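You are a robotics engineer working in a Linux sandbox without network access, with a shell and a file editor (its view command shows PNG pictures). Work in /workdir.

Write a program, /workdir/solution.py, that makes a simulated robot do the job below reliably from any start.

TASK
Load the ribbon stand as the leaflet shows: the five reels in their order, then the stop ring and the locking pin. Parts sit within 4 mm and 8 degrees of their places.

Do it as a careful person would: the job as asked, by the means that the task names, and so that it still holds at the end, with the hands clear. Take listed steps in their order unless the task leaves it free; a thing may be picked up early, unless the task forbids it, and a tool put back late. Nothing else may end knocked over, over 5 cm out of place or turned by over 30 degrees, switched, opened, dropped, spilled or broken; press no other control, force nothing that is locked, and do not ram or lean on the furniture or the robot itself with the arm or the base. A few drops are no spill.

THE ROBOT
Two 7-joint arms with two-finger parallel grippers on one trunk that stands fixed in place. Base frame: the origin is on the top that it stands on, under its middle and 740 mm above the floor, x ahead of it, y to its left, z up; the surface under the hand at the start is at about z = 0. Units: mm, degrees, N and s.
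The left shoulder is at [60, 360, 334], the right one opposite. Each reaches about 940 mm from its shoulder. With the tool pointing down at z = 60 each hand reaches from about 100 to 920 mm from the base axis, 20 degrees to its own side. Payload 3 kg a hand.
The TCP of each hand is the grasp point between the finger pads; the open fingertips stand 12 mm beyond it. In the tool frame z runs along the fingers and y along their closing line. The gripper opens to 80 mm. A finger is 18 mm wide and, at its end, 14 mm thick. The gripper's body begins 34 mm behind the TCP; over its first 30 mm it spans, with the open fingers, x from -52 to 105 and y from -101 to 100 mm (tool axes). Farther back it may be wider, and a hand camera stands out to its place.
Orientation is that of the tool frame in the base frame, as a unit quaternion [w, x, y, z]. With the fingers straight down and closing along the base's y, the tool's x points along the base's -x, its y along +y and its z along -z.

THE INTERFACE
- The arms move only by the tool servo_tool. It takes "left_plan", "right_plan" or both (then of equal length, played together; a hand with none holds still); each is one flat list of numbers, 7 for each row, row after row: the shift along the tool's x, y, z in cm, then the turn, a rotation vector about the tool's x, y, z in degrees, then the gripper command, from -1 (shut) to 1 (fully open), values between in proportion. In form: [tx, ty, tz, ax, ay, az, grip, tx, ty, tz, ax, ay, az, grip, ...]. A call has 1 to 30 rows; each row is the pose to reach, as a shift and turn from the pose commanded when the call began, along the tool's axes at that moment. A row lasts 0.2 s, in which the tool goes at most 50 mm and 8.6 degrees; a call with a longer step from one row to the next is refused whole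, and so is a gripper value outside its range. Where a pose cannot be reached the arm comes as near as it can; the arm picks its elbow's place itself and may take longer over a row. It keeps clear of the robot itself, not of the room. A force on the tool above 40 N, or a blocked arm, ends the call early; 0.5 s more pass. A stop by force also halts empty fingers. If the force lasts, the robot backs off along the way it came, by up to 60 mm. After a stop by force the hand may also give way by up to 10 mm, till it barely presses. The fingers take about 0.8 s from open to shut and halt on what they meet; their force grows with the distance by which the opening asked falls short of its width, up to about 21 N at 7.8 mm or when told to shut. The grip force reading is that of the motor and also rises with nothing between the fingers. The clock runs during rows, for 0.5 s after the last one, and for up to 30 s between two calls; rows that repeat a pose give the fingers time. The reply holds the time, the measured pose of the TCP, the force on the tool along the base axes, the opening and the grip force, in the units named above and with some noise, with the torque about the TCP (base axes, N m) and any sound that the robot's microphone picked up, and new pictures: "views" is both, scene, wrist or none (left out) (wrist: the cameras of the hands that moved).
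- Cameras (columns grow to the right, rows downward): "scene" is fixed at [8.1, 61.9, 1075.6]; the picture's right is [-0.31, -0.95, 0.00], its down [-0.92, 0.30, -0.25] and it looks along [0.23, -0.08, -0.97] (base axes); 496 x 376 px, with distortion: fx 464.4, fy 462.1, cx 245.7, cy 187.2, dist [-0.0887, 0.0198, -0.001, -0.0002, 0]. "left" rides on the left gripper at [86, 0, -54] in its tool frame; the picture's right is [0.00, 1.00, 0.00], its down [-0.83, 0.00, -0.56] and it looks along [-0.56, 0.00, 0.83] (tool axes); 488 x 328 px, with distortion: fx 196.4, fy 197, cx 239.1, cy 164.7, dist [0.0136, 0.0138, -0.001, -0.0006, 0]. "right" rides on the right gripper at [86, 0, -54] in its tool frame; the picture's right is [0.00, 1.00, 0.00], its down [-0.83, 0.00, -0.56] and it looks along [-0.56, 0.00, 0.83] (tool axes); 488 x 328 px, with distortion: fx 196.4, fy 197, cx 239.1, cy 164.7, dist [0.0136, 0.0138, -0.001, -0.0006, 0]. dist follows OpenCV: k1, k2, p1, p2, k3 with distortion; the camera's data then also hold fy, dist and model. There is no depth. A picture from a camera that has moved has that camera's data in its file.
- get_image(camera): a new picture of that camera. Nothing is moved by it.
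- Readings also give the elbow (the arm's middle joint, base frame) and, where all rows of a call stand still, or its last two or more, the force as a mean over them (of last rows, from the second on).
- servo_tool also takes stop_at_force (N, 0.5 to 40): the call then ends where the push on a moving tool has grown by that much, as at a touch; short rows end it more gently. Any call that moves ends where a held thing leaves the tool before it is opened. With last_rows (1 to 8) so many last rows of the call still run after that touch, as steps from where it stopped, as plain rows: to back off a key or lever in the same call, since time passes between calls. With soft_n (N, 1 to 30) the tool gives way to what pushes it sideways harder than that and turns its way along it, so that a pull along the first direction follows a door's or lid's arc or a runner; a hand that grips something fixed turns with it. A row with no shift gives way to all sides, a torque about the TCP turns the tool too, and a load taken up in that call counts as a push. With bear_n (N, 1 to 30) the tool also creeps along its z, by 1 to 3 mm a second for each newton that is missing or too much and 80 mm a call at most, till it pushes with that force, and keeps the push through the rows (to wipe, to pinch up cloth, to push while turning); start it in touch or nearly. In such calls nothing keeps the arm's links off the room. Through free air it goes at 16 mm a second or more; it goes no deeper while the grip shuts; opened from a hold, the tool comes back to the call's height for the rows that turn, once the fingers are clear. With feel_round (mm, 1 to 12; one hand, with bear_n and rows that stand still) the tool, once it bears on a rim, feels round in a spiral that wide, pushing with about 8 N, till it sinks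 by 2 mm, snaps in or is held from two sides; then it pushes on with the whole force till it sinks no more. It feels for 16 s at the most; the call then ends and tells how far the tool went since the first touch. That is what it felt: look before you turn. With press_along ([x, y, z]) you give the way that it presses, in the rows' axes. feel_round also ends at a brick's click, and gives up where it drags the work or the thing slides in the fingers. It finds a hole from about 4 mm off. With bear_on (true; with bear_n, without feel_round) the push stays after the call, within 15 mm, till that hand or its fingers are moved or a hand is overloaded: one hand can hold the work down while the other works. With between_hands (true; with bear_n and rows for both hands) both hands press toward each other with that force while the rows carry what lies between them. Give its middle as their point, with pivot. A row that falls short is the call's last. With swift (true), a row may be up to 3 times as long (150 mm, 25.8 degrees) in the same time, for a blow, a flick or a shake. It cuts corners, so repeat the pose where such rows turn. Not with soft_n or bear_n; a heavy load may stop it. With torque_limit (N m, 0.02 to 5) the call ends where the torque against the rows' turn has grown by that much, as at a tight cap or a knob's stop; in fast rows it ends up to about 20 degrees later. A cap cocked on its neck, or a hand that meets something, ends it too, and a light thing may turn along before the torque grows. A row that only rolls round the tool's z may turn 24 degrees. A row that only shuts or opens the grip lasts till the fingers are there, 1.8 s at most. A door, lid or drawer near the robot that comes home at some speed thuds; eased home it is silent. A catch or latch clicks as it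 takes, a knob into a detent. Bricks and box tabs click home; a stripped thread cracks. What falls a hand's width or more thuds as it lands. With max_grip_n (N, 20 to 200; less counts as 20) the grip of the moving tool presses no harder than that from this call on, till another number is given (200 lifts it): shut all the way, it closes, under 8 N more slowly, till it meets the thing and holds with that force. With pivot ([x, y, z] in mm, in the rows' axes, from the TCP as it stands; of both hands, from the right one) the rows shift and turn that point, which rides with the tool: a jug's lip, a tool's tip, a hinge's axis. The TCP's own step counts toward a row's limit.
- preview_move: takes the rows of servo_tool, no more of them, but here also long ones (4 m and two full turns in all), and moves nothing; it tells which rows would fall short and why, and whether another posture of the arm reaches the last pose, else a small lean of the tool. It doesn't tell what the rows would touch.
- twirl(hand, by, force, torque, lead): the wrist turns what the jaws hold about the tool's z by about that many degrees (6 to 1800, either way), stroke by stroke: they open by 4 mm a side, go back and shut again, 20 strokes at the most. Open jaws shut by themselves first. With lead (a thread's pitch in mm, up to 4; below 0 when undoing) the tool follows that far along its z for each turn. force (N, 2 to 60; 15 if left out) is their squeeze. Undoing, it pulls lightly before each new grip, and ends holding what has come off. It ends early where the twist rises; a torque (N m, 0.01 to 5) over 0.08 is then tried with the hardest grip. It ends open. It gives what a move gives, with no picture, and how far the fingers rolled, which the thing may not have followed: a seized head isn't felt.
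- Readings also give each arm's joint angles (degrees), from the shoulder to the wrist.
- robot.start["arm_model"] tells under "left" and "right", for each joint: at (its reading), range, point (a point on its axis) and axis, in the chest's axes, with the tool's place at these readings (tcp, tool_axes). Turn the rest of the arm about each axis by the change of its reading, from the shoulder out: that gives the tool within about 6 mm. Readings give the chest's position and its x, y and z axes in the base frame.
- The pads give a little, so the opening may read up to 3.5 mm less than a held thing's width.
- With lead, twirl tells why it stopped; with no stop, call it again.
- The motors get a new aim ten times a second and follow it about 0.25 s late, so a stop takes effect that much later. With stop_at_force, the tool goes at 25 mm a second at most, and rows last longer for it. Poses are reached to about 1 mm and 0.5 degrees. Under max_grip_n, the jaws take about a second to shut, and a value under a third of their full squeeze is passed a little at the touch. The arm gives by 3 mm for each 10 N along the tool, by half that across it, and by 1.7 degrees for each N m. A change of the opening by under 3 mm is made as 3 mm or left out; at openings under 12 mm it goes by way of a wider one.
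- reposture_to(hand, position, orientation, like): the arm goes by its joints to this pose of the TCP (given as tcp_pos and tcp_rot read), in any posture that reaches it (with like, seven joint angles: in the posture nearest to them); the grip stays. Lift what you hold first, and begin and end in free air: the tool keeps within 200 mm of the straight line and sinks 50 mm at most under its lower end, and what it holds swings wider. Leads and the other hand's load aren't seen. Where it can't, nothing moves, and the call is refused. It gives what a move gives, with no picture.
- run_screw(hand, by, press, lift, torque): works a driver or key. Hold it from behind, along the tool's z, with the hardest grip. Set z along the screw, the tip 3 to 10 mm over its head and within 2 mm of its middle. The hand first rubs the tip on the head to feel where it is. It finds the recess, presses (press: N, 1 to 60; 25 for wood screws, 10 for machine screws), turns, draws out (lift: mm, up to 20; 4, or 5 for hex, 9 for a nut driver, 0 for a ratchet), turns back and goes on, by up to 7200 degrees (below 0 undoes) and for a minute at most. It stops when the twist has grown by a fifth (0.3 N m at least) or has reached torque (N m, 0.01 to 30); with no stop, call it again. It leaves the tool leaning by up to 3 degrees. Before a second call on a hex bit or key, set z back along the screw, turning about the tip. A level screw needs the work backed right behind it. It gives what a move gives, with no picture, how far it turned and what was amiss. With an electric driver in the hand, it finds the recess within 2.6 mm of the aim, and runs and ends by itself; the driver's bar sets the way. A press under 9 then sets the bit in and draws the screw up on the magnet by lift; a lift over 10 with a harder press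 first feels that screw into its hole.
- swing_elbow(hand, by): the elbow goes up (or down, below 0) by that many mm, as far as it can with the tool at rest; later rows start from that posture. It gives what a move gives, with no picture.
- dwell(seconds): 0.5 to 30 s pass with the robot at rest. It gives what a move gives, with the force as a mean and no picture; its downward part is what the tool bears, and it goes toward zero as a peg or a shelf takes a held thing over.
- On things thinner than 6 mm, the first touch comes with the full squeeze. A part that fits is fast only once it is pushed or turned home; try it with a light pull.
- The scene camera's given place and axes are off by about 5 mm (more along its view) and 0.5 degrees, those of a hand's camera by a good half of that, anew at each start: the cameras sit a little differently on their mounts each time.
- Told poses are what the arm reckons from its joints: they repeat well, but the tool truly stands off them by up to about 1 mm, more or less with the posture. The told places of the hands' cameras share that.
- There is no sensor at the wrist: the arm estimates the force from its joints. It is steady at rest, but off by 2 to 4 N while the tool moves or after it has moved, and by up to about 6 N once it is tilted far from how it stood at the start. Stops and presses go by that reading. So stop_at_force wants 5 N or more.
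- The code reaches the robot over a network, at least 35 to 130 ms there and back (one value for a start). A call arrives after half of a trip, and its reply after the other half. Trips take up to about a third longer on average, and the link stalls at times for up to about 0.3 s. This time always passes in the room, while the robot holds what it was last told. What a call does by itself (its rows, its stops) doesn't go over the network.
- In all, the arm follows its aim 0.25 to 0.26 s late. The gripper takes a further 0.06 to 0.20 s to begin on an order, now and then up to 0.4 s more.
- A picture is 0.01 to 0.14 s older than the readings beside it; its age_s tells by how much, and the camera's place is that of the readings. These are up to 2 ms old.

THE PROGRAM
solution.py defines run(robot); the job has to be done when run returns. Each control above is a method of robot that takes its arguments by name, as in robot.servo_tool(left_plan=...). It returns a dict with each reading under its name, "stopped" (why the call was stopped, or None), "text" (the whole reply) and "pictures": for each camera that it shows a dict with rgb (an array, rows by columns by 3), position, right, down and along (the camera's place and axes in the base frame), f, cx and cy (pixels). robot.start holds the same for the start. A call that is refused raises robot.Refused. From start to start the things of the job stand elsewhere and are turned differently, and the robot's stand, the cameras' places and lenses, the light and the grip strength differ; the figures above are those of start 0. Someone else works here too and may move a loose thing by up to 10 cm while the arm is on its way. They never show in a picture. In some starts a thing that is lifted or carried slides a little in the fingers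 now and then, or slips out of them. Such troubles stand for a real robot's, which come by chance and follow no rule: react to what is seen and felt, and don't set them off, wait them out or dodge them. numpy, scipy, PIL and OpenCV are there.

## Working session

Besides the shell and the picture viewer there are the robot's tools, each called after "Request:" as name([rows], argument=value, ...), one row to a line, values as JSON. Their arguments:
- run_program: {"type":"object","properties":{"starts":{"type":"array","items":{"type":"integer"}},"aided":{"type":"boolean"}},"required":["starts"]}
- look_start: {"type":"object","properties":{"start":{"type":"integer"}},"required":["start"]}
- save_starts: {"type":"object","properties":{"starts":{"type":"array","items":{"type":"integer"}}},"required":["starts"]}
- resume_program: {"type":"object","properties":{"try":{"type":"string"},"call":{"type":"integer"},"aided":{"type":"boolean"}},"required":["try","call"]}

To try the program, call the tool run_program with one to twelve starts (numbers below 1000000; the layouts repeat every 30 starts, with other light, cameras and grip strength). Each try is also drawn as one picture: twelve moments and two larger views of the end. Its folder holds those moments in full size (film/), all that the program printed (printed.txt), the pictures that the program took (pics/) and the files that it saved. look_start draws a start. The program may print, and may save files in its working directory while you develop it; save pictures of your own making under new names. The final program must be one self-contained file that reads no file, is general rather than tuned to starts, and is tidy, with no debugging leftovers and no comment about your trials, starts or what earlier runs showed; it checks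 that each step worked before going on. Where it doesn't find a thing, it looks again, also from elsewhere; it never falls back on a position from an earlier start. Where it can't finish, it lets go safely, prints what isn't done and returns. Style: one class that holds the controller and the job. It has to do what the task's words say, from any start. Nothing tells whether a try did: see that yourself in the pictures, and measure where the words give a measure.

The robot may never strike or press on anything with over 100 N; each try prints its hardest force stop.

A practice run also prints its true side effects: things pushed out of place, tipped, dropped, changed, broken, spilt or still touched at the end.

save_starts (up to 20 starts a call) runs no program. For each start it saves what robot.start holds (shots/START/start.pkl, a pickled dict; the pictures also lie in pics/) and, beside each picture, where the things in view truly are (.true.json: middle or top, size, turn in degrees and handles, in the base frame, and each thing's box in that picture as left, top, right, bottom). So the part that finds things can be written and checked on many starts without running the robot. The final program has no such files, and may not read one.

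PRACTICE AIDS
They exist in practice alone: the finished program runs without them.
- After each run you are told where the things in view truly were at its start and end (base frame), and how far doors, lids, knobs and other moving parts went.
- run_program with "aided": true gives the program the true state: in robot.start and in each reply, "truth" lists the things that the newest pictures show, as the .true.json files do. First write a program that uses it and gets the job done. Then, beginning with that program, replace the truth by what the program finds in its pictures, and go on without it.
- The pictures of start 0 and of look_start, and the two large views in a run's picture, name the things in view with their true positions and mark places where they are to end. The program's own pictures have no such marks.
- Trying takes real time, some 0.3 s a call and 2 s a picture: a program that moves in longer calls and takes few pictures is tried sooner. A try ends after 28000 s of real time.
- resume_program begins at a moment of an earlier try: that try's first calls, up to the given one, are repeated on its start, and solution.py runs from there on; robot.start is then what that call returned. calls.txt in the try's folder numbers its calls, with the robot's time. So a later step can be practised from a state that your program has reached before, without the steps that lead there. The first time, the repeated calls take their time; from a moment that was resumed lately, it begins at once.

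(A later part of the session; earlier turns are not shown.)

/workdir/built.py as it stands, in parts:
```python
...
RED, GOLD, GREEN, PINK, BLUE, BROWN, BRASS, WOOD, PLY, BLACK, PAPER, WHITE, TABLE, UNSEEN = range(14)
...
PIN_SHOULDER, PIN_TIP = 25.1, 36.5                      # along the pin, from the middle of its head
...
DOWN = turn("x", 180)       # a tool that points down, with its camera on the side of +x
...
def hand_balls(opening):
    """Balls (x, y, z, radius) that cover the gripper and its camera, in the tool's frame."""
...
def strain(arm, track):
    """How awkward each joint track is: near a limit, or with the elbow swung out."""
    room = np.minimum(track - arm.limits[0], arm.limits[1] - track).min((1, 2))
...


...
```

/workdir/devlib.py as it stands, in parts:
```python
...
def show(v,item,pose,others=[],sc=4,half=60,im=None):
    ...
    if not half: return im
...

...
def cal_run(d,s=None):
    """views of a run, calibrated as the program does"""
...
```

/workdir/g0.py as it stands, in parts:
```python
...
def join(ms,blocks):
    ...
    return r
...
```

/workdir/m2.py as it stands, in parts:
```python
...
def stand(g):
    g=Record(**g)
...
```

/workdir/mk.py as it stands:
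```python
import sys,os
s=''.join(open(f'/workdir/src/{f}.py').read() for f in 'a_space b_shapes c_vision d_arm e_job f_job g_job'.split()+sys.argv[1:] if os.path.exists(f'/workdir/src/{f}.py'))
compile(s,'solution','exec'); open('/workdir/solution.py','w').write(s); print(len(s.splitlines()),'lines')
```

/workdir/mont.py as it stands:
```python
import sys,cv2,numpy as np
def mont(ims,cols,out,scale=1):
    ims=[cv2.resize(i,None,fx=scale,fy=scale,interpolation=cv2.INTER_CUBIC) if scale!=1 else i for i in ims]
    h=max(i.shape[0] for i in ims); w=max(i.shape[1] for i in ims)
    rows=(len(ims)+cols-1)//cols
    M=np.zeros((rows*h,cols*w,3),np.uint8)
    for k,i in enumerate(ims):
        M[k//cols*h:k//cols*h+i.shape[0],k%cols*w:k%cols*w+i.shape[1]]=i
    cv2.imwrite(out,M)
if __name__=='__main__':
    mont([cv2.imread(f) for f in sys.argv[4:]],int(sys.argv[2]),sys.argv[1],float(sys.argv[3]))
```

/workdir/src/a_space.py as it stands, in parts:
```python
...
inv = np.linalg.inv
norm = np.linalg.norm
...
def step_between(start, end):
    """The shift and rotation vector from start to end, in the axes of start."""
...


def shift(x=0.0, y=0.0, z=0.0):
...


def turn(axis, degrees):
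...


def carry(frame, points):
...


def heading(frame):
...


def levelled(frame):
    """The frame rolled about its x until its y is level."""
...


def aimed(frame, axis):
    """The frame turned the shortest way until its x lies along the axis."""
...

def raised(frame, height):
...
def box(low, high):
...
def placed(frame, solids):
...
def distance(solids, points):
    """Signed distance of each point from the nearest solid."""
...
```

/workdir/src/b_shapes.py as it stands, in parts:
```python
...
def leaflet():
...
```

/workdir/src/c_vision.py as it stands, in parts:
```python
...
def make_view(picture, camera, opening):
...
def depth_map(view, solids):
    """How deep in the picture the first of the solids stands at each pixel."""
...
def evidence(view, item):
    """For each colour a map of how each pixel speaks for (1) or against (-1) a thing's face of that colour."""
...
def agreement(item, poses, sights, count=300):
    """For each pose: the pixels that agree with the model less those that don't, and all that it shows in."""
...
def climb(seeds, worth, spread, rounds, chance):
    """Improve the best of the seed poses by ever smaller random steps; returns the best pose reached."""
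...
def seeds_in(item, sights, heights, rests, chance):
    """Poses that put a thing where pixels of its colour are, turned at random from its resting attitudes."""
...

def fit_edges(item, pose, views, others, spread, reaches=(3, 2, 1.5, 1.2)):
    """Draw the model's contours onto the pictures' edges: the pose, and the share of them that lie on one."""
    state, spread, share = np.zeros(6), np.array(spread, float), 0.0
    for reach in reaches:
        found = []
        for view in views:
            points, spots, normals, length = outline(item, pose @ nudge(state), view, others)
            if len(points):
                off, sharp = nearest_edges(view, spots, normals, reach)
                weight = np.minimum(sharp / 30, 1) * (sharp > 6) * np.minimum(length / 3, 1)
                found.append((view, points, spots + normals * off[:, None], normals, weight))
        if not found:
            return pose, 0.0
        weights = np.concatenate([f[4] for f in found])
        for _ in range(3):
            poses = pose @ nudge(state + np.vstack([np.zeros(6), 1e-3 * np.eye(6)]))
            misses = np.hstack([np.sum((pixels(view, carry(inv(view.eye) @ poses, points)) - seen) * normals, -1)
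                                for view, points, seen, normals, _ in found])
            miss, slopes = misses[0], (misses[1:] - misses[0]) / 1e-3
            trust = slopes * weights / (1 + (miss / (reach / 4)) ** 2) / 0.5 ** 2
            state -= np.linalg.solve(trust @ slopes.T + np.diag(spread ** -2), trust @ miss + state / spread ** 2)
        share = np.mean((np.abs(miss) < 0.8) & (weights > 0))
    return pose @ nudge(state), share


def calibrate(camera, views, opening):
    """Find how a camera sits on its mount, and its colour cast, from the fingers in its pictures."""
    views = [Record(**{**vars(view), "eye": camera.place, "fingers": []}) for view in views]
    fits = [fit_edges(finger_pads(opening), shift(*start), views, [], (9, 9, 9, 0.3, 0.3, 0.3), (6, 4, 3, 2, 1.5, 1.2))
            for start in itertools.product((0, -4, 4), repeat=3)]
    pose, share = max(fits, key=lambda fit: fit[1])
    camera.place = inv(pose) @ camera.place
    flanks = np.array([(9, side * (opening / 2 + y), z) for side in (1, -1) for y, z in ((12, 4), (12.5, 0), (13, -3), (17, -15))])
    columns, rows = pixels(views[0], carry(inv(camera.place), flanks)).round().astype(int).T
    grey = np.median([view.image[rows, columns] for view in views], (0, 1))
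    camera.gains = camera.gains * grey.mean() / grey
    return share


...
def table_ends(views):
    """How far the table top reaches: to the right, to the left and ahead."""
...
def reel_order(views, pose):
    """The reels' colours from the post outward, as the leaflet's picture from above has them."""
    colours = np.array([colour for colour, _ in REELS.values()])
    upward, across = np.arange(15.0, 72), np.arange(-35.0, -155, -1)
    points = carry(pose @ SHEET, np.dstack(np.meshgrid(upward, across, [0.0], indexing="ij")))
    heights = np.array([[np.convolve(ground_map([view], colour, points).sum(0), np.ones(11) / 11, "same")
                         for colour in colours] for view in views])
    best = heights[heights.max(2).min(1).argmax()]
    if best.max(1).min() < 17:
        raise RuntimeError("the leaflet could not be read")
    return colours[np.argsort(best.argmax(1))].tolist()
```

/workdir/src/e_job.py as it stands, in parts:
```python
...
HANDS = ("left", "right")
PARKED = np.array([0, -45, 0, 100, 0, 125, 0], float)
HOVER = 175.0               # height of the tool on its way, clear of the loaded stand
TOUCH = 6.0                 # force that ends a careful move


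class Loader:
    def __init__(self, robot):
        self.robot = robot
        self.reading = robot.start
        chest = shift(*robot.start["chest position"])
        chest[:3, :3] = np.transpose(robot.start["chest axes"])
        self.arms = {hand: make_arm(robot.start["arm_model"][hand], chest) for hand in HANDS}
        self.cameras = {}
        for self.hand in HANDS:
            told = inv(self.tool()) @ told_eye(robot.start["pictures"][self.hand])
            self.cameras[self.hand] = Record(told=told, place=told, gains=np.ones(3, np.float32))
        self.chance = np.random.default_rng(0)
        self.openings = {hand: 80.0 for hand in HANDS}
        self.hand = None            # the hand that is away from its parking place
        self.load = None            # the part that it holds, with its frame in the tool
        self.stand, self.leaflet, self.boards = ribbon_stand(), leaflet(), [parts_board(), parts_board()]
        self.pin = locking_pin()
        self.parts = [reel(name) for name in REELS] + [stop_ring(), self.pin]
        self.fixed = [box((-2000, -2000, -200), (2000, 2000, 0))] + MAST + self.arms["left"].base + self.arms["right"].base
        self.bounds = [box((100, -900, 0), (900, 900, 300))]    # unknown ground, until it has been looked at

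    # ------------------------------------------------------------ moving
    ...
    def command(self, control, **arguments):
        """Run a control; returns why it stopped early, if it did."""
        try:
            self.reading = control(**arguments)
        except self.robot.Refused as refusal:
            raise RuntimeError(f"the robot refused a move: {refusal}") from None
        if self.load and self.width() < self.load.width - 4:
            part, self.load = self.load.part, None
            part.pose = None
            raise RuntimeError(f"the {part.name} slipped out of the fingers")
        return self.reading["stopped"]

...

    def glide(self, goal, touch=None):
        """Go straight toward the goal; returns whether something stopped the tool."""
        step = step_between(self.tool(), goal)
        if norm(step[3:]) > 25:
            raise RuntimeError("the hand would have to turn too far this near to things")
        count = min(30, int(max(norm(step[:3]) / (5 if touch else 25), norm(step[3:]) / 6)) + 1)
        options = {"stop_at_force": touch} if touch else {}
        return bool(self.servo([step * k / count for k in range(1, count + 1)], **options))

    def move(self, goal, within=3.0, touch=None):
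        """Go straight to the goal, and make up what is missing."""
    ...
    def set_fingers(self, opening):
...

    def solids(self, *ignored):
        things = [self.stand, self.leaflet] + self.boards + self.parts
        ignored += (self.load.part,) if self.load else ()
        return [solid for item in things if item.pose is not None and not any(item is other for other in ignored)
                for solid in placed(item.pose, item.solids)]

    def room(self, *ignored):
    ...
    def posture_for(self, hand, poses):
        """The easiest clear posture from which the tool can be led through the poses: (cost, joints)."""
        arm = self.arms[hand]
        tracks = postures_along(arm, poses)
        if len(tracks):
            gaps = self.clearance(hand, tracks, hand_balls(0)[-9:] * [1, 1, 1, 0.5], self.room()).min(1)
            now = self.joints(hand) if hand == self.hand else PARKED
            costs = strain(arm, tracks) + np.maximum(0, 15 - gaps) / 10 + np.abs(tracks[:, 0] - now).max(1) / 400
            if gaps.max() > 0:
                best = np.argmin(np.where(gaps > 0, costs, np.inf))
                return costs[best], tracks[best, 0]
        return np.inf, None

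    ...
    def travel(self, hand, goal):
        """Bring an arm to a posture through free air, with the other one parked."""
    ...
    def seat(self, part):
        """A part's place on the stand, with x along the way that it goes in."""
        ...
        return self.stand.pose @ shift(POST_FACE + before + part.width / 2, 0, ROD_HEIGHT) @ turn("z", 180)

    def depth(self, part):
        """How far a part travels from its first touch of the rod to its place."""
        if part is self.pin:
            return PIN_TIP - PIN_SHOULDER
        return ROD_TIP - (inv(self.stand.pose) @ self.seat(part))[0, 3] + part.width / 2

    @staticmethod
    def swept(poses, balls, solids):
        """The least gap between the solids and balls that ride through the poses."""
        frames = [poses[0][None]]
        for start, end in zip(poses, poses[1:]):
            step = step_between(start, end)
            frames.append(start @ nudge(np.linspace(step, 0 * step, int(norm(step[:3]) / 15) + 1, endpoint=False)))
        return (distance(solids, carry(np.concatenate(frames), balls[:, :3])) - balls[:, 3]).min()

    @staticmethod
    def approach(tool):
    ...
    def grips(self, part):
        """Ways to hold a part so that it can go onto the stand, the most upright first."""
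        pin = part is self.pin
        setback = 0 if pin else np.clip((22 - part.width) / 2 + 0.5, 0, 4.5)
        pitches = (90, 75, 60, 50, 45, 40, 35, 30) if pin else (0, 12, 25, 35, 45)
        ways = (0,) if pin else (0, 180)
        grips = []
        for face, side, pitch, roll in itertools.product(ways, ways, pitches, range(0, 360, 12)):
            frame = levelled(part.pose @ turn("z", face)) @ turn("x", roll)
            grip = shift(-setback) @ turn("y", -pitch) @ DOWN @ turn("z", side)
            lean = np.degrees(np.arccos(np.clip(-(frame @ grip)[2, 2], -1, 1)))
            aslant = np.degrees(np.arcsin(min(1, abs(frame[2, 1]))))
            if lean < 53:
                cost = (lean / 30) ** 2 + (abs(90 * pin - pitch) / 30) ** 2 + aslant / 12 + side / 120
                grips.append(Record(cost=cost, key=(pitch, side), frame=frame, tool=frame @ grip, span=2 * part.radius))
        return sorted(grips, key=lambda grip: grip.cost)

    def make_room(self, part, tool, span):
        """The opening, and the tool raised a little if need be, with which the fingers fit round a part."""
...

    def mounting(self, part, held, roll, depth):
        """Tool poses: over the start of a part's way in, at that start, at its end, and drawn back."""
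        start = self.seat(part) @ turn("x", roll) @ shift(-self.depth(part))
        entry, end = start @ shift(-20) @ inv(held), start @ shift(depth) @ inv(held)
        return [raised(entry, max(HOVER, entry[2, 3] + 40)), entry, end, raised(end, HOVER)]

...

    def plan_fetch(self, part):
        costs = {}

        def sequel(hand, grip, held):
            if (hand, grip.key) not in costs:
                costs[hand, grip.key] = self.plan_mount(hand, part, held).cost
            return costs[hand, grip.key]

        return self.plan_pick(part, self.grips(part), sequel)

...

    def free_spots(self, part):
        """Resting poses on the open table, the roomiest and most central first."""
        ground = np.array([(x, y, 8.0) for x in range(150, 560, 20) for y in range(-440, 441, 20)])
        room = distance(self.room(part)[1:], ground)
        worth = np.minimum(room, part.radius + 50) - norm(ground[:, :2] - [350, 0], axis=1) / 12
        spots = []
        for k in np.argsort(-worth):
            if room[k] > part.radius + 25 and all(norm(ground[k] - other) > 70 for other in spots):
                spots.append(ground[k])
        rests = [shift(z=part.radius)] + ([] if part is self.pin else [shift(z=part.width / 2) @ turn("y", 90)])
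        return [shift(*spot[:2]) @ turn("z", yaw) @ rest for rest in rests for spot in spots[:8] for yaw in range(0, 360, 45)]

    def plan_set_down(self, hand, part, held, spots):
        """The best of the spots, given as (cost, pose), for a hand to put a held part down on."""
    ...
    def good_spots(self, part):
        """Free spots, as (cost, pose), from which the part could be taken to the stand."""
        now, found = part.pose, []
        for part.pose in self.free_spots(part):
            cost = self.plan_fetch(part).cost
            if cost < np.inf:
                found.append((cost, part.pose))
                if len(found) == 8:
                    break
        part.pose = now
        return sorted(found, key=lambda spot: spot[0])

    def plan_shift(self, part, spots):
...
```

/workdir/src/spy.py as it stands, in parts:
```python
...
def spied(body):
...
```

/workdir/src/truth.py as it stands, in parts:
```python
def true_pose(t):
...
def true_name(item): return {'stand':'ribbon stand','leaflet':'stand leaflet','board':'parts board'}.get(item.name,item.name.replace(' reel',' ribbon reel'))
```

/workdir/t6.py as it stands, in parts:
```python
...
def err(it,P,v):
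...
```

```bash
cd /workdir && python3 - <<'EOF'
p='src/c_vision.py'; s=open(p).read()
s=s.replace("np.arange(15.0, 72), np.arange(-35.0, -155, -1)","np.arange(12.0, 76), np.arange(-20.0, -175, -1)").replace("best.max(1).min() < 17","best.max(1).min() < 19")
s=s.replace('''def fit_edges(item, pose, views, others, spread, reaches=(3, 2, 1.5, 1.2)):
    """Draw the model's contours onto the pictures' edges: the pose, and the share of them that lie on one."""
    state, spread, share = np.zeros(6), np.array(spread, float), 0.0''','''def fit_edges(item, pose, views, others, play, reaches=(3, 2, 1.5, 1.2)):
    """Draw the model's contours onto the pictures' edges: the pose, and the share of them that lie on one."""
    state, spread, share = np.zeros(6), np.maximum(play, 0.001), 0.0''')
s=s.replace('''def calibrate(camera''','''def settled(pose):
    """The nearest pose in which a part lies or stands straight, and the play that is left to it."""
    standing = abs(pose[2, 0]) > 0.7
    pitch = -90 * np.sign(pose[2, 0]) * standing
    return shift(*pose[:3, 3]) @ turn("z", heading(pose)) @ turn("y", pitch), (2, 2, 2, 0, 0.3, 0.3 if standing else 6)


def calibrate(camera''')
open(p,'w').write(s)

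p='src/e_job.py'; s=open(p).read()
s=s.replace('''TOUCH = 6.0                 # force that ends a careful move
''','''TOUCH = 6.0                 # force that ends a careful move
FORK = 22.0                 # opening with which the fingers straddle the rod
LOOSE, FURNITURE = (2, 2, 2, 0, 6, 6), (6, 6, 1, 0.2, 0.2, 3)       # how far a fit may shift and turn a thing
HELD, SLIDING = (2, 0.3, 2, 0, 3, 1), (4, 0.7, 0.7, 0, 1.4, 1.4)
VIEWPOINTS = [{"right": ((345, -400, 0), (345, -130, 0)), "left": ((345, 380, 0), (345, 130, 0))},
              {"right": ((430, -500, 40), (400, -60, -25)), "left": ((400, 400, -40), (400, 40, 25))},
              {"right": ((260, -560, -60), (300, -220, 60)), "left": ((330, 330, 50), (300, 200, -60))}]
''')
s=s.replace('''        self.load = None            # the part that it holds, with its frame in the tool
''','''        self.load = None            # the part that it holds, with its frame in the tool
        self.way_out = None         # a pose that it has to go back through before it may rise
        self.overview = []          # the views of the last survey of the table
        self.viewpoints = itertools.cycle(VIEWPOINTS)
        self.stale = True           # whether the table has to be surveyed before anything else
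        self.setbacks = 0           # how often something went wrong with the part at hand
''')
s=s.replace('''            part, self.load = self.load.part, None
            part.pose = None
''','''            part, self.load, self.stale = self.load.part, None, True
            part.pose = None
''')
s=s.replace('''    def glide(self, goal, touch=None):
        """Go straight toward the goal; returns whether something stopped the tool."""
        step = step_between(self.tool(), goal)
        if norm(step[3:]) > 25:
            raise RuntimeError("the hand would have to turn too far this near to things")
        count = min(30, int(max(norm(step[:3]) / (5 if touch else 25), norm(step[3:]) / 6)) + 1)
''','''    def glide(self, goal, touch=None, stride=5.0):
        """Go straight toward the goal; returns whether something stopped the tool."""
        step = step_between(self.tool(), goal)
        if norm(step[3:]) > 25:
            raise RuntimeError("the hand would have to turn too far this near to things")
        count = min(30, int(max(norm(step[:3]) / (stride if touch else 25), norm(step[3:]) / 6)) + 1)
''')
s=s.replace('''    def solids(self, *ignored):''','''    def withdraw(self):
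        """Draw the hand back the way that it came in, and up."""
        if self.way_out is not None:
            self.move(self.way_out)
        self.way_out = None
        if self.tool()[2, 3] < HOVER - 5:
            self.move(raised(self.tool(), HOVER))

    def solids(self, *ignored):''')
s=s.replace('''            costs = strain(arm, tracks) + np.maximum(0, 15 - gaps) / 10 + np.abs(tracks[:, 0] - now).max(1) / 400
''','''            costs = strain(arm, tracks) + np.maximum(0, 15 - gaps) / 10 + np.abs(tracks[:, 0] - now).max(1) / 400
            costs += 0.5 * (hand != self.hand) + self.chance.uniform(0, self.setbacks / 2)
''')
a=s.index("    def mounting("); b=s.index("    def plan_fetch(")
s=s[:a]+'''    def tool_for(self, part, grip, short):
        """The tool's pose when a part, with the tool at grip in its frame, is that far short of its place."""
        return self.seat(part) @ shift(-short) @ grip

    def plan_way_in(self, hands, part, grips, opening, start, end):
        """The best hand and grip, given as (cost, tool in the part's frame), to lead a part along its way in."""
        best = Record(cost=np.inf)
        solids, balls = self.room(part), hand_balls(opening)
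        for cost, grip in sorted(grips, key=lambda pair: pair[0]):
            if cost + 0.5 > best.cost:
                break
            first, last = self.tool_for(part, grip, start), self.tool_for(part, grip, end)
            poses = [raised(first, max(HOVER, first[2, 3] + 40)), first, last, raised(last, HOVER)]
            for hand in hands if self.swept(poses, balls, solids) > 0.5 else ():
                extra, joints = self.posture_for(hand, poses)
                if cost + extra < best.cost:
                    best = Record(cost=cost + extra, hand=hand, joints=joints, grip=grip, end=end)
        return best

    def plan_mount(self, hand, part, held):
        """The best way to put the held pin into its hole, or to hang another part on the rod's end."""
        if abs(held[1, 0]) > 0.3:
            return Record(cost=np.inf)
        if part is self.pin:
            rolls, end = [(abs(np.sin(np.radians(roll))), roll) for roll in range(0, 360, 15)], 0
        else:
            rolls, end = [(abs(roll) / 15, roll) for roll in range(-45, 46, 15)], self.depth(part) - part.width - 8
        grips = [(cost, turn("x", roll) @ inv(held)) for cost, roll in rolls]
        return self.plan_way_in([hand], part, grips, 2 * part.radius + 10, self.depth(part) + 15, end)

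    def plan_push(self, part):
        """The best way to bring the fingertips against the back of a part that is on the rod."""
        if part is self.pin:
            tips = [(0, turn("x", roll) @ turn("y", -90) @ DOWN @ shift(z=-12)) for roll in range(0, 360, 45)]
        else:
            tips = [(abs(roll) / 15 + abs(pitch - 12) / 20,
                     turn("x", roll) @ turn("y", -pitch) @ DOWN @ shift(-9, 0, -10) @ turn("z", side))
                    for roll in (0, 15, -15, 30, -30) for pitch in (12, 0, 25, 40) for side in (0, 180)]
        grips = [(cost, shift(-part.width / 2) @ tool) for cost, tool in tips]
        return self.plan_way_in(HANDS, part, grips, FORK * (part is not self.pin), self.shortfall(part, part.pose) + 8, 0)

'''+s[b:]
s=s.replace('''    @staticmethod
    def swept(''','''    def shortfall(self, part, pose):
        """How far a part at this pose still has to go to its place."""
        return -(inv(self.seat(part)) @ pose)[0, 3]

    @staticmethod
    def swept(''')
s=s.replace('''        setback = 0 if pin else np.clip((22 - part.width) / 2 + 0.5, 0, 4.5)
''','').replace('''grip = shift(-setback) @ turn("y", -pitch)''','''grip = turn("y", -pitch)''')
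open(p,'w').write(s)
EOF
cat > src/f_job.py <<'EOF'

    # ------------------------------------------------------------ looking

    def look(self):
        """A view from the working hand; what it holds is found anew in it."""
        picture = self.robot.get_image(camera=self.hand)["pictures"][self.hand]
        view = make_view(picture, self.cameras[self.hand], self.width())
        if self.load:
            part = self.load.part
            pose = self.locate(part, [view], HELD, [view.tool @ self.load.frame])
            if pose is None:
                raise RuntimeError(f"the {part.name} is not seen well in the fingers")
            self.load.frame = inv(view.tool) @ pose
            view.fingers += placed(pose, part.solids)
        return view

    def riders(self, item):
        return [part for part in self.parts if part.on_rod and item is self.stand]

    def put(self, item, pose):
        """Note where a thing is; the stand takes the parts on its rod along."""
        for part in self.riders(item):
            part.pose = pose @ inv(item.pose) @ part.pose
        item.pose = pose

    def sight(self, item, view, anywhere=False):
        """A view, its evidence for a thing, and how deep it sees; a wide search blanks out the known things."""
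        known = self.room(item, *self.riders(item))
        depths = depth_map(view, view.fingers + known)
        if anywhere:
            ground = placed(shift(z=0 if item.colour == PLY else 17), self.fixed[:1])
            depths[depth_map(view, known) < depth_map(view, ground) - 0.1] = 0
        return view, evidence(view, item), depths

    def locate(self, item, views, play, seeds=None):
        """Fit a thing to the views, from seed poses or from anywhere; None if they don't bear the fit out."""
        anywhere = seeds is None
        sights = [self.sight(item, view, anywhere) for view in views]

        def worth(poses, count):
            agree, area = agreement(item, poses, sights, count)
            if anywhere and play is LOOSE:
                lowest = carry(poses, item.centres[item.spots[:120]])[..., 2].min(1)
                agree -= area * np.maximum(0, np.abs(lowest - 8) - 9) / 10
            return agree

        if anywhere:
            heights, rests = ((5, 50), [np.eye(4)] * 3 + [turn("y", 90)]) if play is LOOSE else ((0, 0), [np.eye(4)])
            seeds = seeds_in(item, sights, heights, rests, self.chance)
        if not len(seeds):
            return None
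        spread = np.where(np.array(play) > 1.5, play, 0) * (3 if anywhere else 1)
        starts = list(seeds[:len(seeds) == 1]) + [climb(np.array(seeds), worth, spread, 10 if anywhere else 6, self.chance)]
        trials = [settled(start) for start in starts if play is LOOSE] + [(start, play) for start in starts]
        riders = self.riders(item)
        others = self.fixed + self.solids(item, *riders)
        riding = [solid for part in riders for solid in placed(inv(item.pose) @ part.pose, part.solids)]
        fits = [fit_edges(item, start, views, others + placed(start, riding), leeway) for start, leeway in trials]
        pose, share = fits[np.argmax([share - 0.04 * rank for rank, (_, share) in enumerate(fits)])]
        (agree,), (area,) = agreement(item, pose[None], sights if anywhere else sights[-1:])
        self.last = (share, agree / max(area, 1), area, [round(f[1], 2) for f in fits])
        return pose if share > 0.45 and area > 15 and agree > 0.15 * area else None

    def along_rod(self, part):
        """Poses of a part all along its way in."""
        return [self.seat(part) @ shift(-short) for short in np.arange(0, self.depth(part) - part.width / 2, 2.0)]

    def track(self, item, views):
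        """Fit a thing anew; if it is not about where it was thought to be, the plan for it is void."""
        before = item.pose
        if item is self.stand:
            play, seeds = FURNITURE, [shift(*before[:2, 3]) @ turn("z", heading(before))]
        else:
            play, seeds = (SLIDING, self.along_rod(item)) if item.on_rod else (LOOSE, [levelled(before)])
        pose = self.locate(item, views, play, seeds)
        if pose is None:
            self.stale = True
            raise RuntimeError(f"the {item.name} is not seen where it was")
        self.put(item, pose)
        change = step_between(before, aimed(shift(*(pose - before)[:3, 3]) @ before, pose[:3, 0]))
        if norm(change[:3]) > 15 or norm(change[3:]) > 12:
            raise RuntimeError(f"the {item.name} has moved")

    def mind_neighbours(self, part, view):
        """Before the hand goes down to a part, make sure of the bigger things round it."""
        for item in self.boards + [self.leaflet]:
            if 0 < distance(placed(shift(z=part.pose[2, 3] - 8) @ item.pose, item.solids), part.pose[:3, 3]) < 60:
                pose = self.locate(item, self.overview + [view], FURNITURE, [item.pose])
                item.pose = item.pose if pose is None else pose
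        shown = agreement(self.stand, self.stand.pose[None], [self.sight(self.stand, view)])[1][0]
        if shown > 5000 and self.setbacks < 2:
            pose = self.locate(self.stand, [view], FURNITURE, [self.stand.pose])
            if pose is None or norm((pose - self.stand.pose)[:3, 3]) > 20:
                self.stale = True
                raise RuntimeError("the stand is not seen where it was")

    def overlook(self, hand, viewpoints):
        """Views of the table from high above."""
        views = []
        for x, y, yaw in viewpoints:
            _, joints = self.posture_for(hand, [shift(x, y, 380) @ turn("z", 180 + yaw) @ turn("y", -28) @ DOWN])
            if joints is not None:
                self.travel(hand, joints)
                if not self.load and self.width() < 75:
                    self.set_fingers(80.0)
                views.append(self.look())
        camera = self.cameras[hand]
        if views and camera.place is camera.told:
            calibrate(camera, views, self.width())
            views = [make_view(view.picture, camera, self.width()) for view in views]
        return views

    def survey(self):
        """Look over the table, each time from other places, and find everything anew."""
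        viewpoints = next(self.viewpoints)
        hands = [self.hand] if self.load else sorted(HANDS, key=lambda hand: hand != self.hand)
        views = [view for hand in hands for view in self.overlook(hand, viewpoints[hand])]
        if not views:
            raise RuntimeError("the table could not be looked over")
        self.take_stock(views)

    def take_stock(self, views):
        if not self.overview:
            right, left, ahead = table_ends(views)
            self.bounds = [box((ahead, -2000, 0), (2000, 2000, 2000)), box((-2000, left, 0), (2000, 2000, 2000)),
                           box((-2000, -2000, 0), (2000, right, 2000))]
        for item in [self.leaflet] + self.boards + [self.stand]:
            pose = self.locate(item, views, FURNITURE)
            if pose is not None:
                self.put(item, pose)
            elif item.pose is None or item is self.stand:
                raise RuntimeError(f"the {item.name} was not found")
        if not self.overview:
            order = reel_order(views, self.leaflet.pose)
            self.parts[:len(order)] = sorted(self.parts[:len(order)], key=lambda part: order.index(part.colour))
        self.overview = views
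        waiting = [part for part in self.parts if not part.home and not (self.load and self.load.part is part)]
        for part in waiting:
            part.pose = self.locate(part, views, LOOSE)
            part.on_rod = False
            if part.pose is None and part is waiting[0]:
                part.pose = self.locate(part, views, SLIDING, self.along_rod(part))
                part.on_rod = part.pose is not None
        self.stale = False
EOF
cat > src/g_job.py <<'EOF'

    # ------------------------------------------------------------ handling

    def pick(self, part, plan):
        """Take a part by sight and lift it."""
        planned, views = part.pose, []
        self.travel(plan.hand, plan.joints)
        self.set_fingers(plan.opening)
        for stage in (1, 2, 2):
            views.append(self.look())
            self.track(part, views)
            if stage == 1:
                self.mind_neighbours(part, views[0])
            pose = aimed(shift(*(part.pose - planned)[:3, 3]) @ planned, part.pose[:3, 0])
            change = pose @ inv(planned)
            opening, tool = self.make_room(part, change @ plan.grip.tool, plan.grip.span)
            if tool is None:
                raise RuntimeError(f"there is no room for the fingers round the {part.name}")
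            if opening < self.openings[self.hand]:
                self.set_fingers(opening)
            self.move(self.approach(tool)[stage], within=3 if stage == 1 else 0.7, touch=TOUCH + 2)
            self.way_out = self.approach(tool)[1]
        opening = self.openings[self.hand]
        self.set_fingers(0.0)
        if abs(self.width() - plan.grip.span + 1) > 4:
            self.set_fingers(opening)
            raise RuntimeError(f"the fingers did not close on the {part.name}")
        frame = inv(self.tool()) @ change @ plan.grip.frame
        if abs(frame[1, 0]) < 0.3:
            frame = aimed(shift(y=-frame[1, 3]) @ frame, frame[:3, 0] * [1, 0, 1])
        self.load, self.way_out = Record(part=part, frame=frame, width=self.width(), setbacks=self.setbacks), None
        self.move(shift(z=25) @ self.tool(), touch=15)
        self.withdraw()

    def release(self):
        """Let go of the load where it is and draw the hand up."""
        part, width = self.load.part, self.load.width
        part.pose, self.load, self.way_out = self.tool() @ self.load.frame, None, None
        self.set_fingers(min(80.0, width + 10))
        self.withdraw()

    def set_down(self, spots):
        """Put the load on one of the spots, or else on any free one."""
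        part, held = self.load.part, self.load.frame
        plan = self.plan_set_down(self.hand, part, held, spots)
        if plan.cost == np.inf:
            attitude = levelled(shift(*-self.tool()[:3, 3]) @ self.tool() @ held)
            plan = self.plan_set_down(self.hand, part, held, [(0, spot) for spot in self.free_spots(part, attitude)])
        if plan.cost == np.inf:
            raise RuntimeError(f"there is no spot for the {part.name}")
        self.travel(self.hand, plan.joints)
        self.move(shift(z=6) @ plan.tool, touch=TOUCH + 2)
        self.glide(shift(z=-12) @ plan.tool, TOUCH, stride=1.5)
        self.release()

    def line_up(self, part, plan, gaps):
        """Bring the load by sight ever nearer to the start of its way in; returns the grip that it has."""
        self.travel(self.hand, plan.joints)
        planned, views = self.load.frame, []
        for gap in gaps:
            views.append(self.look())
            self.track(self.stand, views)
            slide = step_between(planned, self.load.frame)
            if norm(slide[:3]) > 5 or norm(slide[3:]) > 8:
                raise RuntimeError(f"the {part.name} has slid in the fingers")
            grip = plan.grip @ planned @ inv(self.load.frame)
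            self.move(self.tool_for(part, grip, self.depth(part) + gap), 1.0 if gap > 10 else 0.3, TOUCH + 2)
            self.way_out = self.tool_for(part, grip, self.depth(part) + gaps[0])
        return grip

    def hang(self, part, plan):
        """Slip the load onto the rod's end, and let go once the rod is felt to bear it."""
        grip = self.line_up(part, plan, (15, 4))
        self.glide(self.tool_for(part, grip, plan.end), TOUCH + 4, stride=3)
        if self.shortfall(part, self.tool() @ self.load.frame) > self.depth(part) - part.width / 2 - 8:
            raise RuntimeError(f"the {part.name} did not go onto the rod")
        if not self.glide(shift(z=-9) @ self.tool(), TOUCH, stride=1):
            raise RuntimeError(f"the rod does not bear the {part.name}")
        part.on_rod = True
        self.release()

    def insert_pin(self, plan):
        """Set the pin into its hole; a miss is made up along the camera's line of sight, where it sees worst."""
        pin, depth = self.pin, self.depth(self.pin)
        grip = self.line_up(pin, plan, (15, 6, 3))
        sightline = (self.tool() @ self.cameras[self.hand].place - self.seat(pin))[:2, 3]
        for off in (0, 1.5, -1.5, 3, -3):
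            aside = shift(*sightline * off / norm(sightline))
            self.move(aside @ self.tool_for(pin, grip, depth + 2), 0.25, TOUCH)
            met = self.glide(aside @ self.tool_for(pin, grip, -4), TOUCH, stride=1)
            if met and self.shortfall(pin, self.tool() @ self.load.frame) < depth / 2:
                pin.on_rod = True
                return self.release()
            self.move(aside @ self.tool_for(pin, grip, depth + 4))
        raise RuntimeError("the pin did not go into its hole")

    def push_home(self, part):
        """See whether a part on the rod is in its place; if it is not, push it there with the fingertips."""
        plan = self.plan_push(part)
        if plan.cost == np.inf:
            raise RuntimeError(f"the {part.name} cannot be reached on the rod")
        self.travel(plan.hand, plan.joints)
        self.set_fingers(FORK)
        views = [self.look()]
        self.track(self.stand, views)
        self.track(part, views)
        short = self.shortfall(part, part.pose)
        if short < 2:
            part.home = True
            return
        if part is self.pin:
            self.set_fingers(0.0)
        self.move(self.tool_for(part, plan.grip, short + 8), 1.0, TOUCH + 2)
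        if not self.glide(self.tool_for(part, plan.grip, 4), TOUCH + 2):
            self.glide(self.tool_for(part, plan.grip, -3), TOUCH, stride=1)
        part.pose = self.tool() @ inv(plan.grip)
        self.way_out = self.tool_for(part, plan.grip, self.shortfall(part, part.pose) + 8)
        self.withdraw()

    def fetch(self, part):
        """Take a part so that it can go onto the stand; one that lies awkwardly is first moved to a better spot."""
        plan = self.plan_fetch(part)
        spots = self.good_spots(part) if plan.cost > 10 + self.setbacks / 2 else []
        detour = self.plan_shift(part, spots) if spots else Record(cost=np.inf)
        if detour.cost < np.inf:
            self.pick(part, detour)
            self.set_down(spots)
        elif plan.cost < np.inf:
            self.pick(part, plan)
        else:
            self.stale = True
            raise RuntimeError(f"no grip can bring the {part.name} to the stand")

    def mount(self, part):
        """Put the load on the stand; if that can't be done as it is held, put it down to be taken anew."""
        plan = self.plan_mount(self.hand, part, self.load.frame)
        if plan.cost == np.inf or self.setbacks > self.load.setbacks + 3:
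            self.set_down(self.good_spots(part))
        elif part is self.pin:
            self.insert_pin(plan)
        else:
            self.hang(part, plan)

    # ------------------------------------------------------------ the job

    def advance(self):
        """Take the next step with the first part that is not in its place."""
        part = next(part for part in self.parts if not part.home)
        self.withdraw()
        if self.stale:
            self.survey()
        elif self.load:
            self.mount(part)
        elif part.pose is None:
            self.stale = True
            raise RuntimeError(f"the {part.name} was not found")
        elif part.on_rod:
            self.push_home(part)
        else:
            self.fetch(part)
        if part.home:
            self.setbacks = 0

    def work(self):
        for self.hand in HANDS:
            self.move(raised(self.tool(), 400))
        for self.hand in HANDS:
            self.travel(self.hand, PARKED)
        for _ in range(120):
            if all(part.home for part in self.parts):
                return
            try:
                self.advance()
            except RuntimeError as trouble:
                self.setbacks += 1
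                print(f"Setback: {trouble}.")
                if self.setbacks > 12:
                    return

    def clear_away(self):
        """Put down whatever is still held, and take the hand away."""
        self.withdraw()
        if self.load:
            self.set_down([])
        self.travel(self.hand, PARKED)

    def run(self):
        for stage in (self.work, self.clear_away):
            try:
                stage()
            except RuntimeError as trouble:
                print(f"Stopped: {trouble}.")
        missing = [part.name for part in self.parts if not part.home]
        print("Not in place: " + ", ".join(missing) + "." if missing else "The stand is loaded.")


def run(robot):
    Loader(robot).run()
EOF
python3 - <<'EOF'
p='/workdir/src/e_job.py'; s=open(p).read()
s=s.replace('''    def free_spots(self, part):
        """Resting poses on the open table, the roomiest and most central first."""''','''    def free_spots(self, part, *attitudes):
        """Resting poses on the open table in these attitudes, the roomiest and most central first."""''')
s=s.replace('''        rests = [shift(z=part.radius)] + ([] if part is self.pin else [shift(z=part.width / 2) @ turn("y", 90)])
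''','''        rests = [shift(z=-carry(attitude, part.centres)[:, 2].min()) @ attitude for attitude in attitudes]
''')
s=s.replace('''        for part.pose in self.free_spots(part):''','''        for part.pose in self.free_spots(part, *[np.eye(4), turn("y", 90)][:1 if part is self.pin else 2]):''')
open(p,'w').write(s)
p='/workdir/src/g_job.py'; s=open(p).read()
s=s.replace("attitude = levelled(shift(*-self.tool()[:3, 3]) @ self.tool() @ held)","attitude = self.tool() @ held\n            attitude[:3, 3] = 0")
open(p,'w').write(s)
EOF
cat > src/log.py <<'EOF'


np.set_printoptions(suppress=True,linewidth=200,precision=1)
def logged(L,robot):
    def wrap(name,after=None,before=None):
        f=getattr(L,name)
        def g(*a,**k):
            if before: before(*a,**k)
            r=f(*a,**k)
            if after: after(r,*a,**k)
            return r
        setattr(L,name,g)
    def located(P,item,views,play,seeds=None):
        kind={id(LOOSE):'loose',id(FURNITURE):'furn',id(HELD):'held',id(SLIDING):'rod'}[id(play)]+('*' if seeds is None else '')
        if kind.endswith('*') and P is not None and not robot.truth: return
        sh,ra,ar,fits=getattr(L,'last',(0,0,0,0)); msg='   [%d] %s %s n%d share %.2f ratio %.2f area %d %s'%(len(robot.calls),kind,item.name,len(views),sh,ra,ar,[float(f) for f in fits] if fits else '')
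        if P is None: msg+=' REJECTED'
        elif seeds is not None and len(seeds)==1: msg+=' d%s'%step_between(seeds[0],P)
        elif kind=='rod': msg+=' seat%s'%step_between(L.seat(item),P)
        t=robot.truth.get(true_name(item))
        if P is not None and t and item.name not in('board','leaflet'):
            c=(P@shift(PIN_TIP-23))[:3,3] if item is L.pin else (P@shift(z=59))[:3,3] if item is L.stand else P[:3,3]
            msg+=' ERR%s'%(c-t['centre'])+(' yaw %.1f'%((heading(P)-t['yaw']+180)%360-180) if item is L.stand else ' tilt %.1f/%d'%(np.degrees(np.arccos(np.clip(-P[2,0],-1,1))),t['tilt']))
        print(msg)
    wrap('locate',located)
    def felt(r,goal,touch=None,stride=5.):
        if touch and (r or stride<5):
            print('   [%d] glide %s left %s force %s'%(len(robot.calls),'STOP' if r else 'ok',(goal-L.tool())[:3,3],np.array(L.reading[L.hand+'_ft_force'])))
    wrap('glide',felt)
    def head(name):
        def f(*a):
            msg='[%d] t%.0f %s'%(len(robot.calls),L.reading['time'],name)
            for x in a:
                if hasattr(x,'name'): msg+=' '+x.name
                elif hasattr(x,'cost'):
                    msg+=' %s cost %.1f'%(x.hand,x.cost)
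                    if hasattr(x,'opening'): msg+=' key %s open %.0f tool z %s'%(np.array(x.grip.key),x.opening,x.grip.tool[:3,2]*10)
            print(msg)
        return f
    for n in 'survey pick hang insert_pin push_home set_down release clear_away'.split(): wrap(n,before=head(n))
    return L
def body(robot):
    L=logged(Loader(robot),robot)
    try: L.run()
    finally: pickle.dump([(it.name,it.pose) for it in [L.leaflet]+L.boards+[L.stand]+L.parts],open('world.pkl','wb'))
run=spied(body)
EOF
sed -i 's/if rep.get(.stopped.): print/if rep.get("stopped") and "as much as was asked" not in rep["stopped"]: print/' src/spy.py
python3 mk.py truth spy log
export OMP_NUM_THREADS=1 OPENBLAS_NUM_THREADS=1
cat > t8.py <<'EOF'
from devlib import *
np.set_printoptions(suppress=True,linewidth=190,precision=2)
from t6 import err
R={}
for s in range(int(sys.argv[1]),int(sys.argv[2])):
    V,cams,st=cal_run(None,s); L=Loader(Record(start=st)); L.cameras=cams
    tr=Record(truth={k:t for v in V[3::-1] for k,t in v.truth.items()},boards=[b for v in V[:4] for b in v.boards])
    loc=L.locate
    def spy(it,views,*a,**k):
        P=loc(it,views,*a,**k)
        if P is None: print(s,it.name,'REJ',L.last); return P
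        e=err(it,P,tr)
        if e=='no truth': return P
        pin=it is L.pin
        if it.name=='board' and norm(e[0])>200: return P
        R.setdefault(it.name,[]).append((*L.last[:3],norm(e[0]),0 if pin else e[1]))
        if norm(e[0])>7 or (not pin and e[1]>6) or (pin and abs(e[2]+90-tr.truth['locking pin']['tilt'])>5): print(s,'%-11s'%it.name,np.array(L.last[:3]),e,flush=True)
        return P
    L.locate=spy; L.take_stock(V[:4]); pickle.dump(([it.pose for it in [L.leaflet]+L.boards+[L.stand]+L.parts],L.bounds),open(f'v/world{s}.pkl','wb'))
for n,r in R.items(): print('%-11s'%n,'min',np.min(r,0)[:3],'med',np.median(r,0),'max',np.max(r,0)[3:])
EOF
sed -i 's/^CAMS=.*//' t6.py
(python3 t8.py 30 45 > v/o1.txt 2>&1 &  python3 t8.py 45 60 > v/o2.txt 2>&1; wait); cat v/o1.txt v/o2.txt
```

```text
1388 lines
30 locking pin [  0.84   0.6  246.15] (array([-0.98, -7.72, -1.58]), -19, 0)
36 leaflet     [    0.85     0.66 33272.26] (array([ 1.7 , -9.14,  0.02]), 0.4)
37 locking pin [  0.68   0.78 307.35] (array([-1.18, -5.46,  3.8 ]), -21, 12)
41 leaflet     [    0.81     0.68 32946.45] (array([ 0.87, -7.22, -0.25]), 0.5)
43 pink reel   [  0.76   0.59 949.48] (array([-4.47, -0.88, -0.4 ]), 9.0)
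leaflet     min [    0.58     0.56 31004.03] med [    0.85     0.68 33272.26     2.14     0.2 ] max [9.3 0.5]
board       min [    0.72     0.65 29002.51] med [    0.89     0.86 34695.45     1.72     0.2 ] max [3.67 0.6 ]
stand       min [    0.78     0.67 19414.93] med [    0.9      0.75 21181.27     1.95     0.3 ] max [3.14 0.8 ]
red reel    min [  0.6    0.4  943.61] med [   0.73    0.5  1334.1     3.01    0.6 ] max [6.17 2.4 ]
gold reel   min [  0.54   0.36 851.02] med [   0.77    0.41 1804.19    1.43    0.6 ] max [3.96 1.6 ]
green reel  min [   0.58    0.31 1600.36] med [   0.73    0.4  1683.63    2.4     0.3 ] max [3.65 1.5 ]
pink reel   min [  0.63   0.25 949.48] med [   0.76    0.41 1336.19    2.14    0.6 ] max [4.58 9.  ]
blue reel   min [  0.59   0.35 975.82] med [   0.73    0.5  1086.13    2.6     0.5 ] max [4.03 1.6 ]
stop ring   min [  0.67   0.64 469.91] med [  0.85   0.75 670.83   1.69   0.6 ] max [3.42 3.  ]
locking pin min [  0.64   0.58 246.15] med [  0.85   0.72 307.05   2.92   0.  ] max [7.94 0.  ]
51 leaflet REJ (np.float64(0.3671875), np.float64(0.6802283231416362), np.float64(31134.595301148074), [np.float64(0.37)])
Traceback (most recent call last):
  File "/workdir/t8.py", line 19, in <module>
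    L.locate=spy; L.take_stock(V[:4]); pickle.dump(([it.pose for it in [L.leaflet]+L.boards+[L.stand]+L.parts],L.bounds),open(f'v/world{s}.pkl','wb'))
                  ~~~~~~~~~~~~^^^^^^^
  File "/workdir/built.py", line 1092, in take_stock
    raise RuntimeError(f"the {item.name} was not found")
RuntimeError: the leaflet was not found
```

```bash
cd /workdir && python3 - <<'EOF'
p='/workdir/src/f_job.py'; s=open(p).read()
s=s.replace('''        fits = [fit_edges(item, start, views, others + placed(start, riding), leeway) for start, leeway in trials]
''','''        reaches = (8, 5, 3, 2, 1.5, 1.2) if anywhere and play is FURNITURE else (4, 3, 2, 1.5, 1.2)
        fits = [fit_edges(item, start, views, others + placed(start, riding), leeway, reaches) for start, leeway in trials]
''')
s=s.replace('''        pose = self.locate(item, views, play, seeds)
        if pose is None:
''','''        pose = self.locate(item, views, play, seeds)
        if pose is None and play is LOOSE:
            pose = self.locate(item, views[-1:], play)
        if pose is None:
''')
open(p,'w').write(s)
p='/workdir/src/c_vision.py'; s=open(p).read()
s=s.replace("play, reaches=(3, 2, 1.5, 1.2)):","play, reaches):")
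open(p,'w').write(s)
EOF
export OMP_NUM_THREADS=1 OPENBLAS_NUM_THREADS=1
(python3 t8.py 30 45 > v/o1.txt 2>&1 &  python3 t8.py 45 60 > v/o2.txt 2>&1; wait); cat v/o1.txt v/o2.txt; python3 mk.py truth spy log
```

```text
30 locking pin [  0.83   0.58 245.58] (array([-1.  , -7.84, -1.6 ]), -19, 0)
43 pink reel   [  0.75   0.59 951.02] (array([-4.39, -0.94, -0.33]), 8.7)
leaflet     min [    0.64     0.56 30983.06] med [    0.86     0.67 33236.83     1.97     0.2 ] max [2.76 0.6 ]
board       min [    0.73     0.65 29002.8 ] med [    0.89     0.86 34703.23     1.72     0.2 ] max [3.67 0.6 ]
stand       min [    0.79     0.67 19415.46] med [    0.9      0.75 21182.3      1.95     0.3 ] max [3.14 0.8 ]
red reel    min [  0.61   0.4  943.54] med [   0.73    0.5  1324.23    2.97    0.6 ] max [6.66 4.5 ]
gold reel   min [  0.56   0.36 825.93] med [   0.77    0.43 1806.27    1.41    0.8 ] max [4.16 1.7 ]
green reel  min [   0.54    0.31 1600.44] med [   0.73    0.39 1681.82    2.52    0.4 ] max [3.63 1.  ]
pink reel   min [  0.61   0.23 951.02] med [   0.76    0.41 1335.11    2.13    0.4 ] max [4.51 8.7 ]
blue reel   min [  0.63   0.34 975.84] med [   0.73    0.5  1091.08    2.62    0.5 ] max [4.3 2.3]
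stop ring   min [  0.66   0.64 469.88] med [  0.85   0.74 675.87   1.69   0.4 ] max [3.62 2.5 ]
locking pin min [  0.62   0.58 244.25] med [  0.85   0.72 305.5    3.21   0.  ] max [8.06 0.  ]
51 leaflet REJ (np.float64(0.3515625), np.float64(0.7154619261104281), np.float64(30524.649643596065), [np.float64(0.35)])
Traceback (most recent call last):
  File "/workdir/t8.py", line 19, in <module>
    L.locate=spy; L.take_stock(V[:4]); pickle.dump(([it.pose for it in [L.leaflet]+L.boards+[L.stand]+L.parts],L.bounds),open(f'v/world{s}.pkl','wb'))
                  ~~~~~~~~~~~~^^^^^^^
  File "/workdir/built.py", line 1095, in take_stock
    raise RuntimeError(f"the {item.name} was not found")
RuntimeError: the leaflet was not found
1391 lines
```

```bash
cd /workdir && export OMP_NUM_THREADS=1 OPENBLAS_NUM_THREADS=1; cat > p6.py <<'EOF'
from devlib import *
np.set_printoptions(suppress=True,linewidth=190,precision=2)
V,cams,st=cal_run(None,51); L=Loader(Record(start=st)); L.cameras=cams
views=V[:4]
right, left, ahead = table_ends(views); print(right,left,ahead)
L.bounds = [box((ahead, -2000, 0), (2000, 2000, 2000)), box((-2000, left, 0), (2000, 2000, 2000)),box((-2000, -2000, 0), (2000, right, 2000))]
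T=true_pose(V[1].truth['stand leaflet']); print(T[:3,3],heading(T))
import builtins
fe=fit_edges; got=[]
def spyfe(item,start,*a):
    r=fe(item,start,*a); print(start[:3,3],heading(start),'->',r[0][:3,3],heading(r[0]),r[1]); got.append(r[0]); return r
Loader.locate.__globals__['fit_edges']=spyfe
for k in range(4): L.locate(L.leaflet,views,FURNITURE)
ims=[]
for v in views:
    s=L.sight(L.leaflet,v,True)
    ims.append(show(v,L.leaflet,got[0],L.fixed,1,0)); ims.append(np.dstack([np.clip(s[1][PAPER]*(s[2]>0)*120+128,0,255).astype(np.uint8)]*3))
mont(ims,4,'v/a.png',.8)
EOF
python3 p6.py
```

```text
-690.0 630.0 730.0
[513.01 -31.68   0.  ] 1.0
[519.11 -40.62   0.  ] 11.68619684293257 -> [519.48 -33.75   0.4 ] 4.19160647878261 0.3515625
[512.07 -46.28   0.  ] 2.7099250108301964 -> [513.51 -31.04   0.47] 1.2695559427254397 0.5076923076923077
[513.05 -33.63   0.  ] 1.3389690562894103 -> [513.63 -30.92   0.26] 1.2644003490850364 0.5076923076923077
[513.   -46.08   0.  ] 2.3209901432099764 -> [513.52 -31.03   0.46] 1.2675112368660255 0.5076923076923077
```

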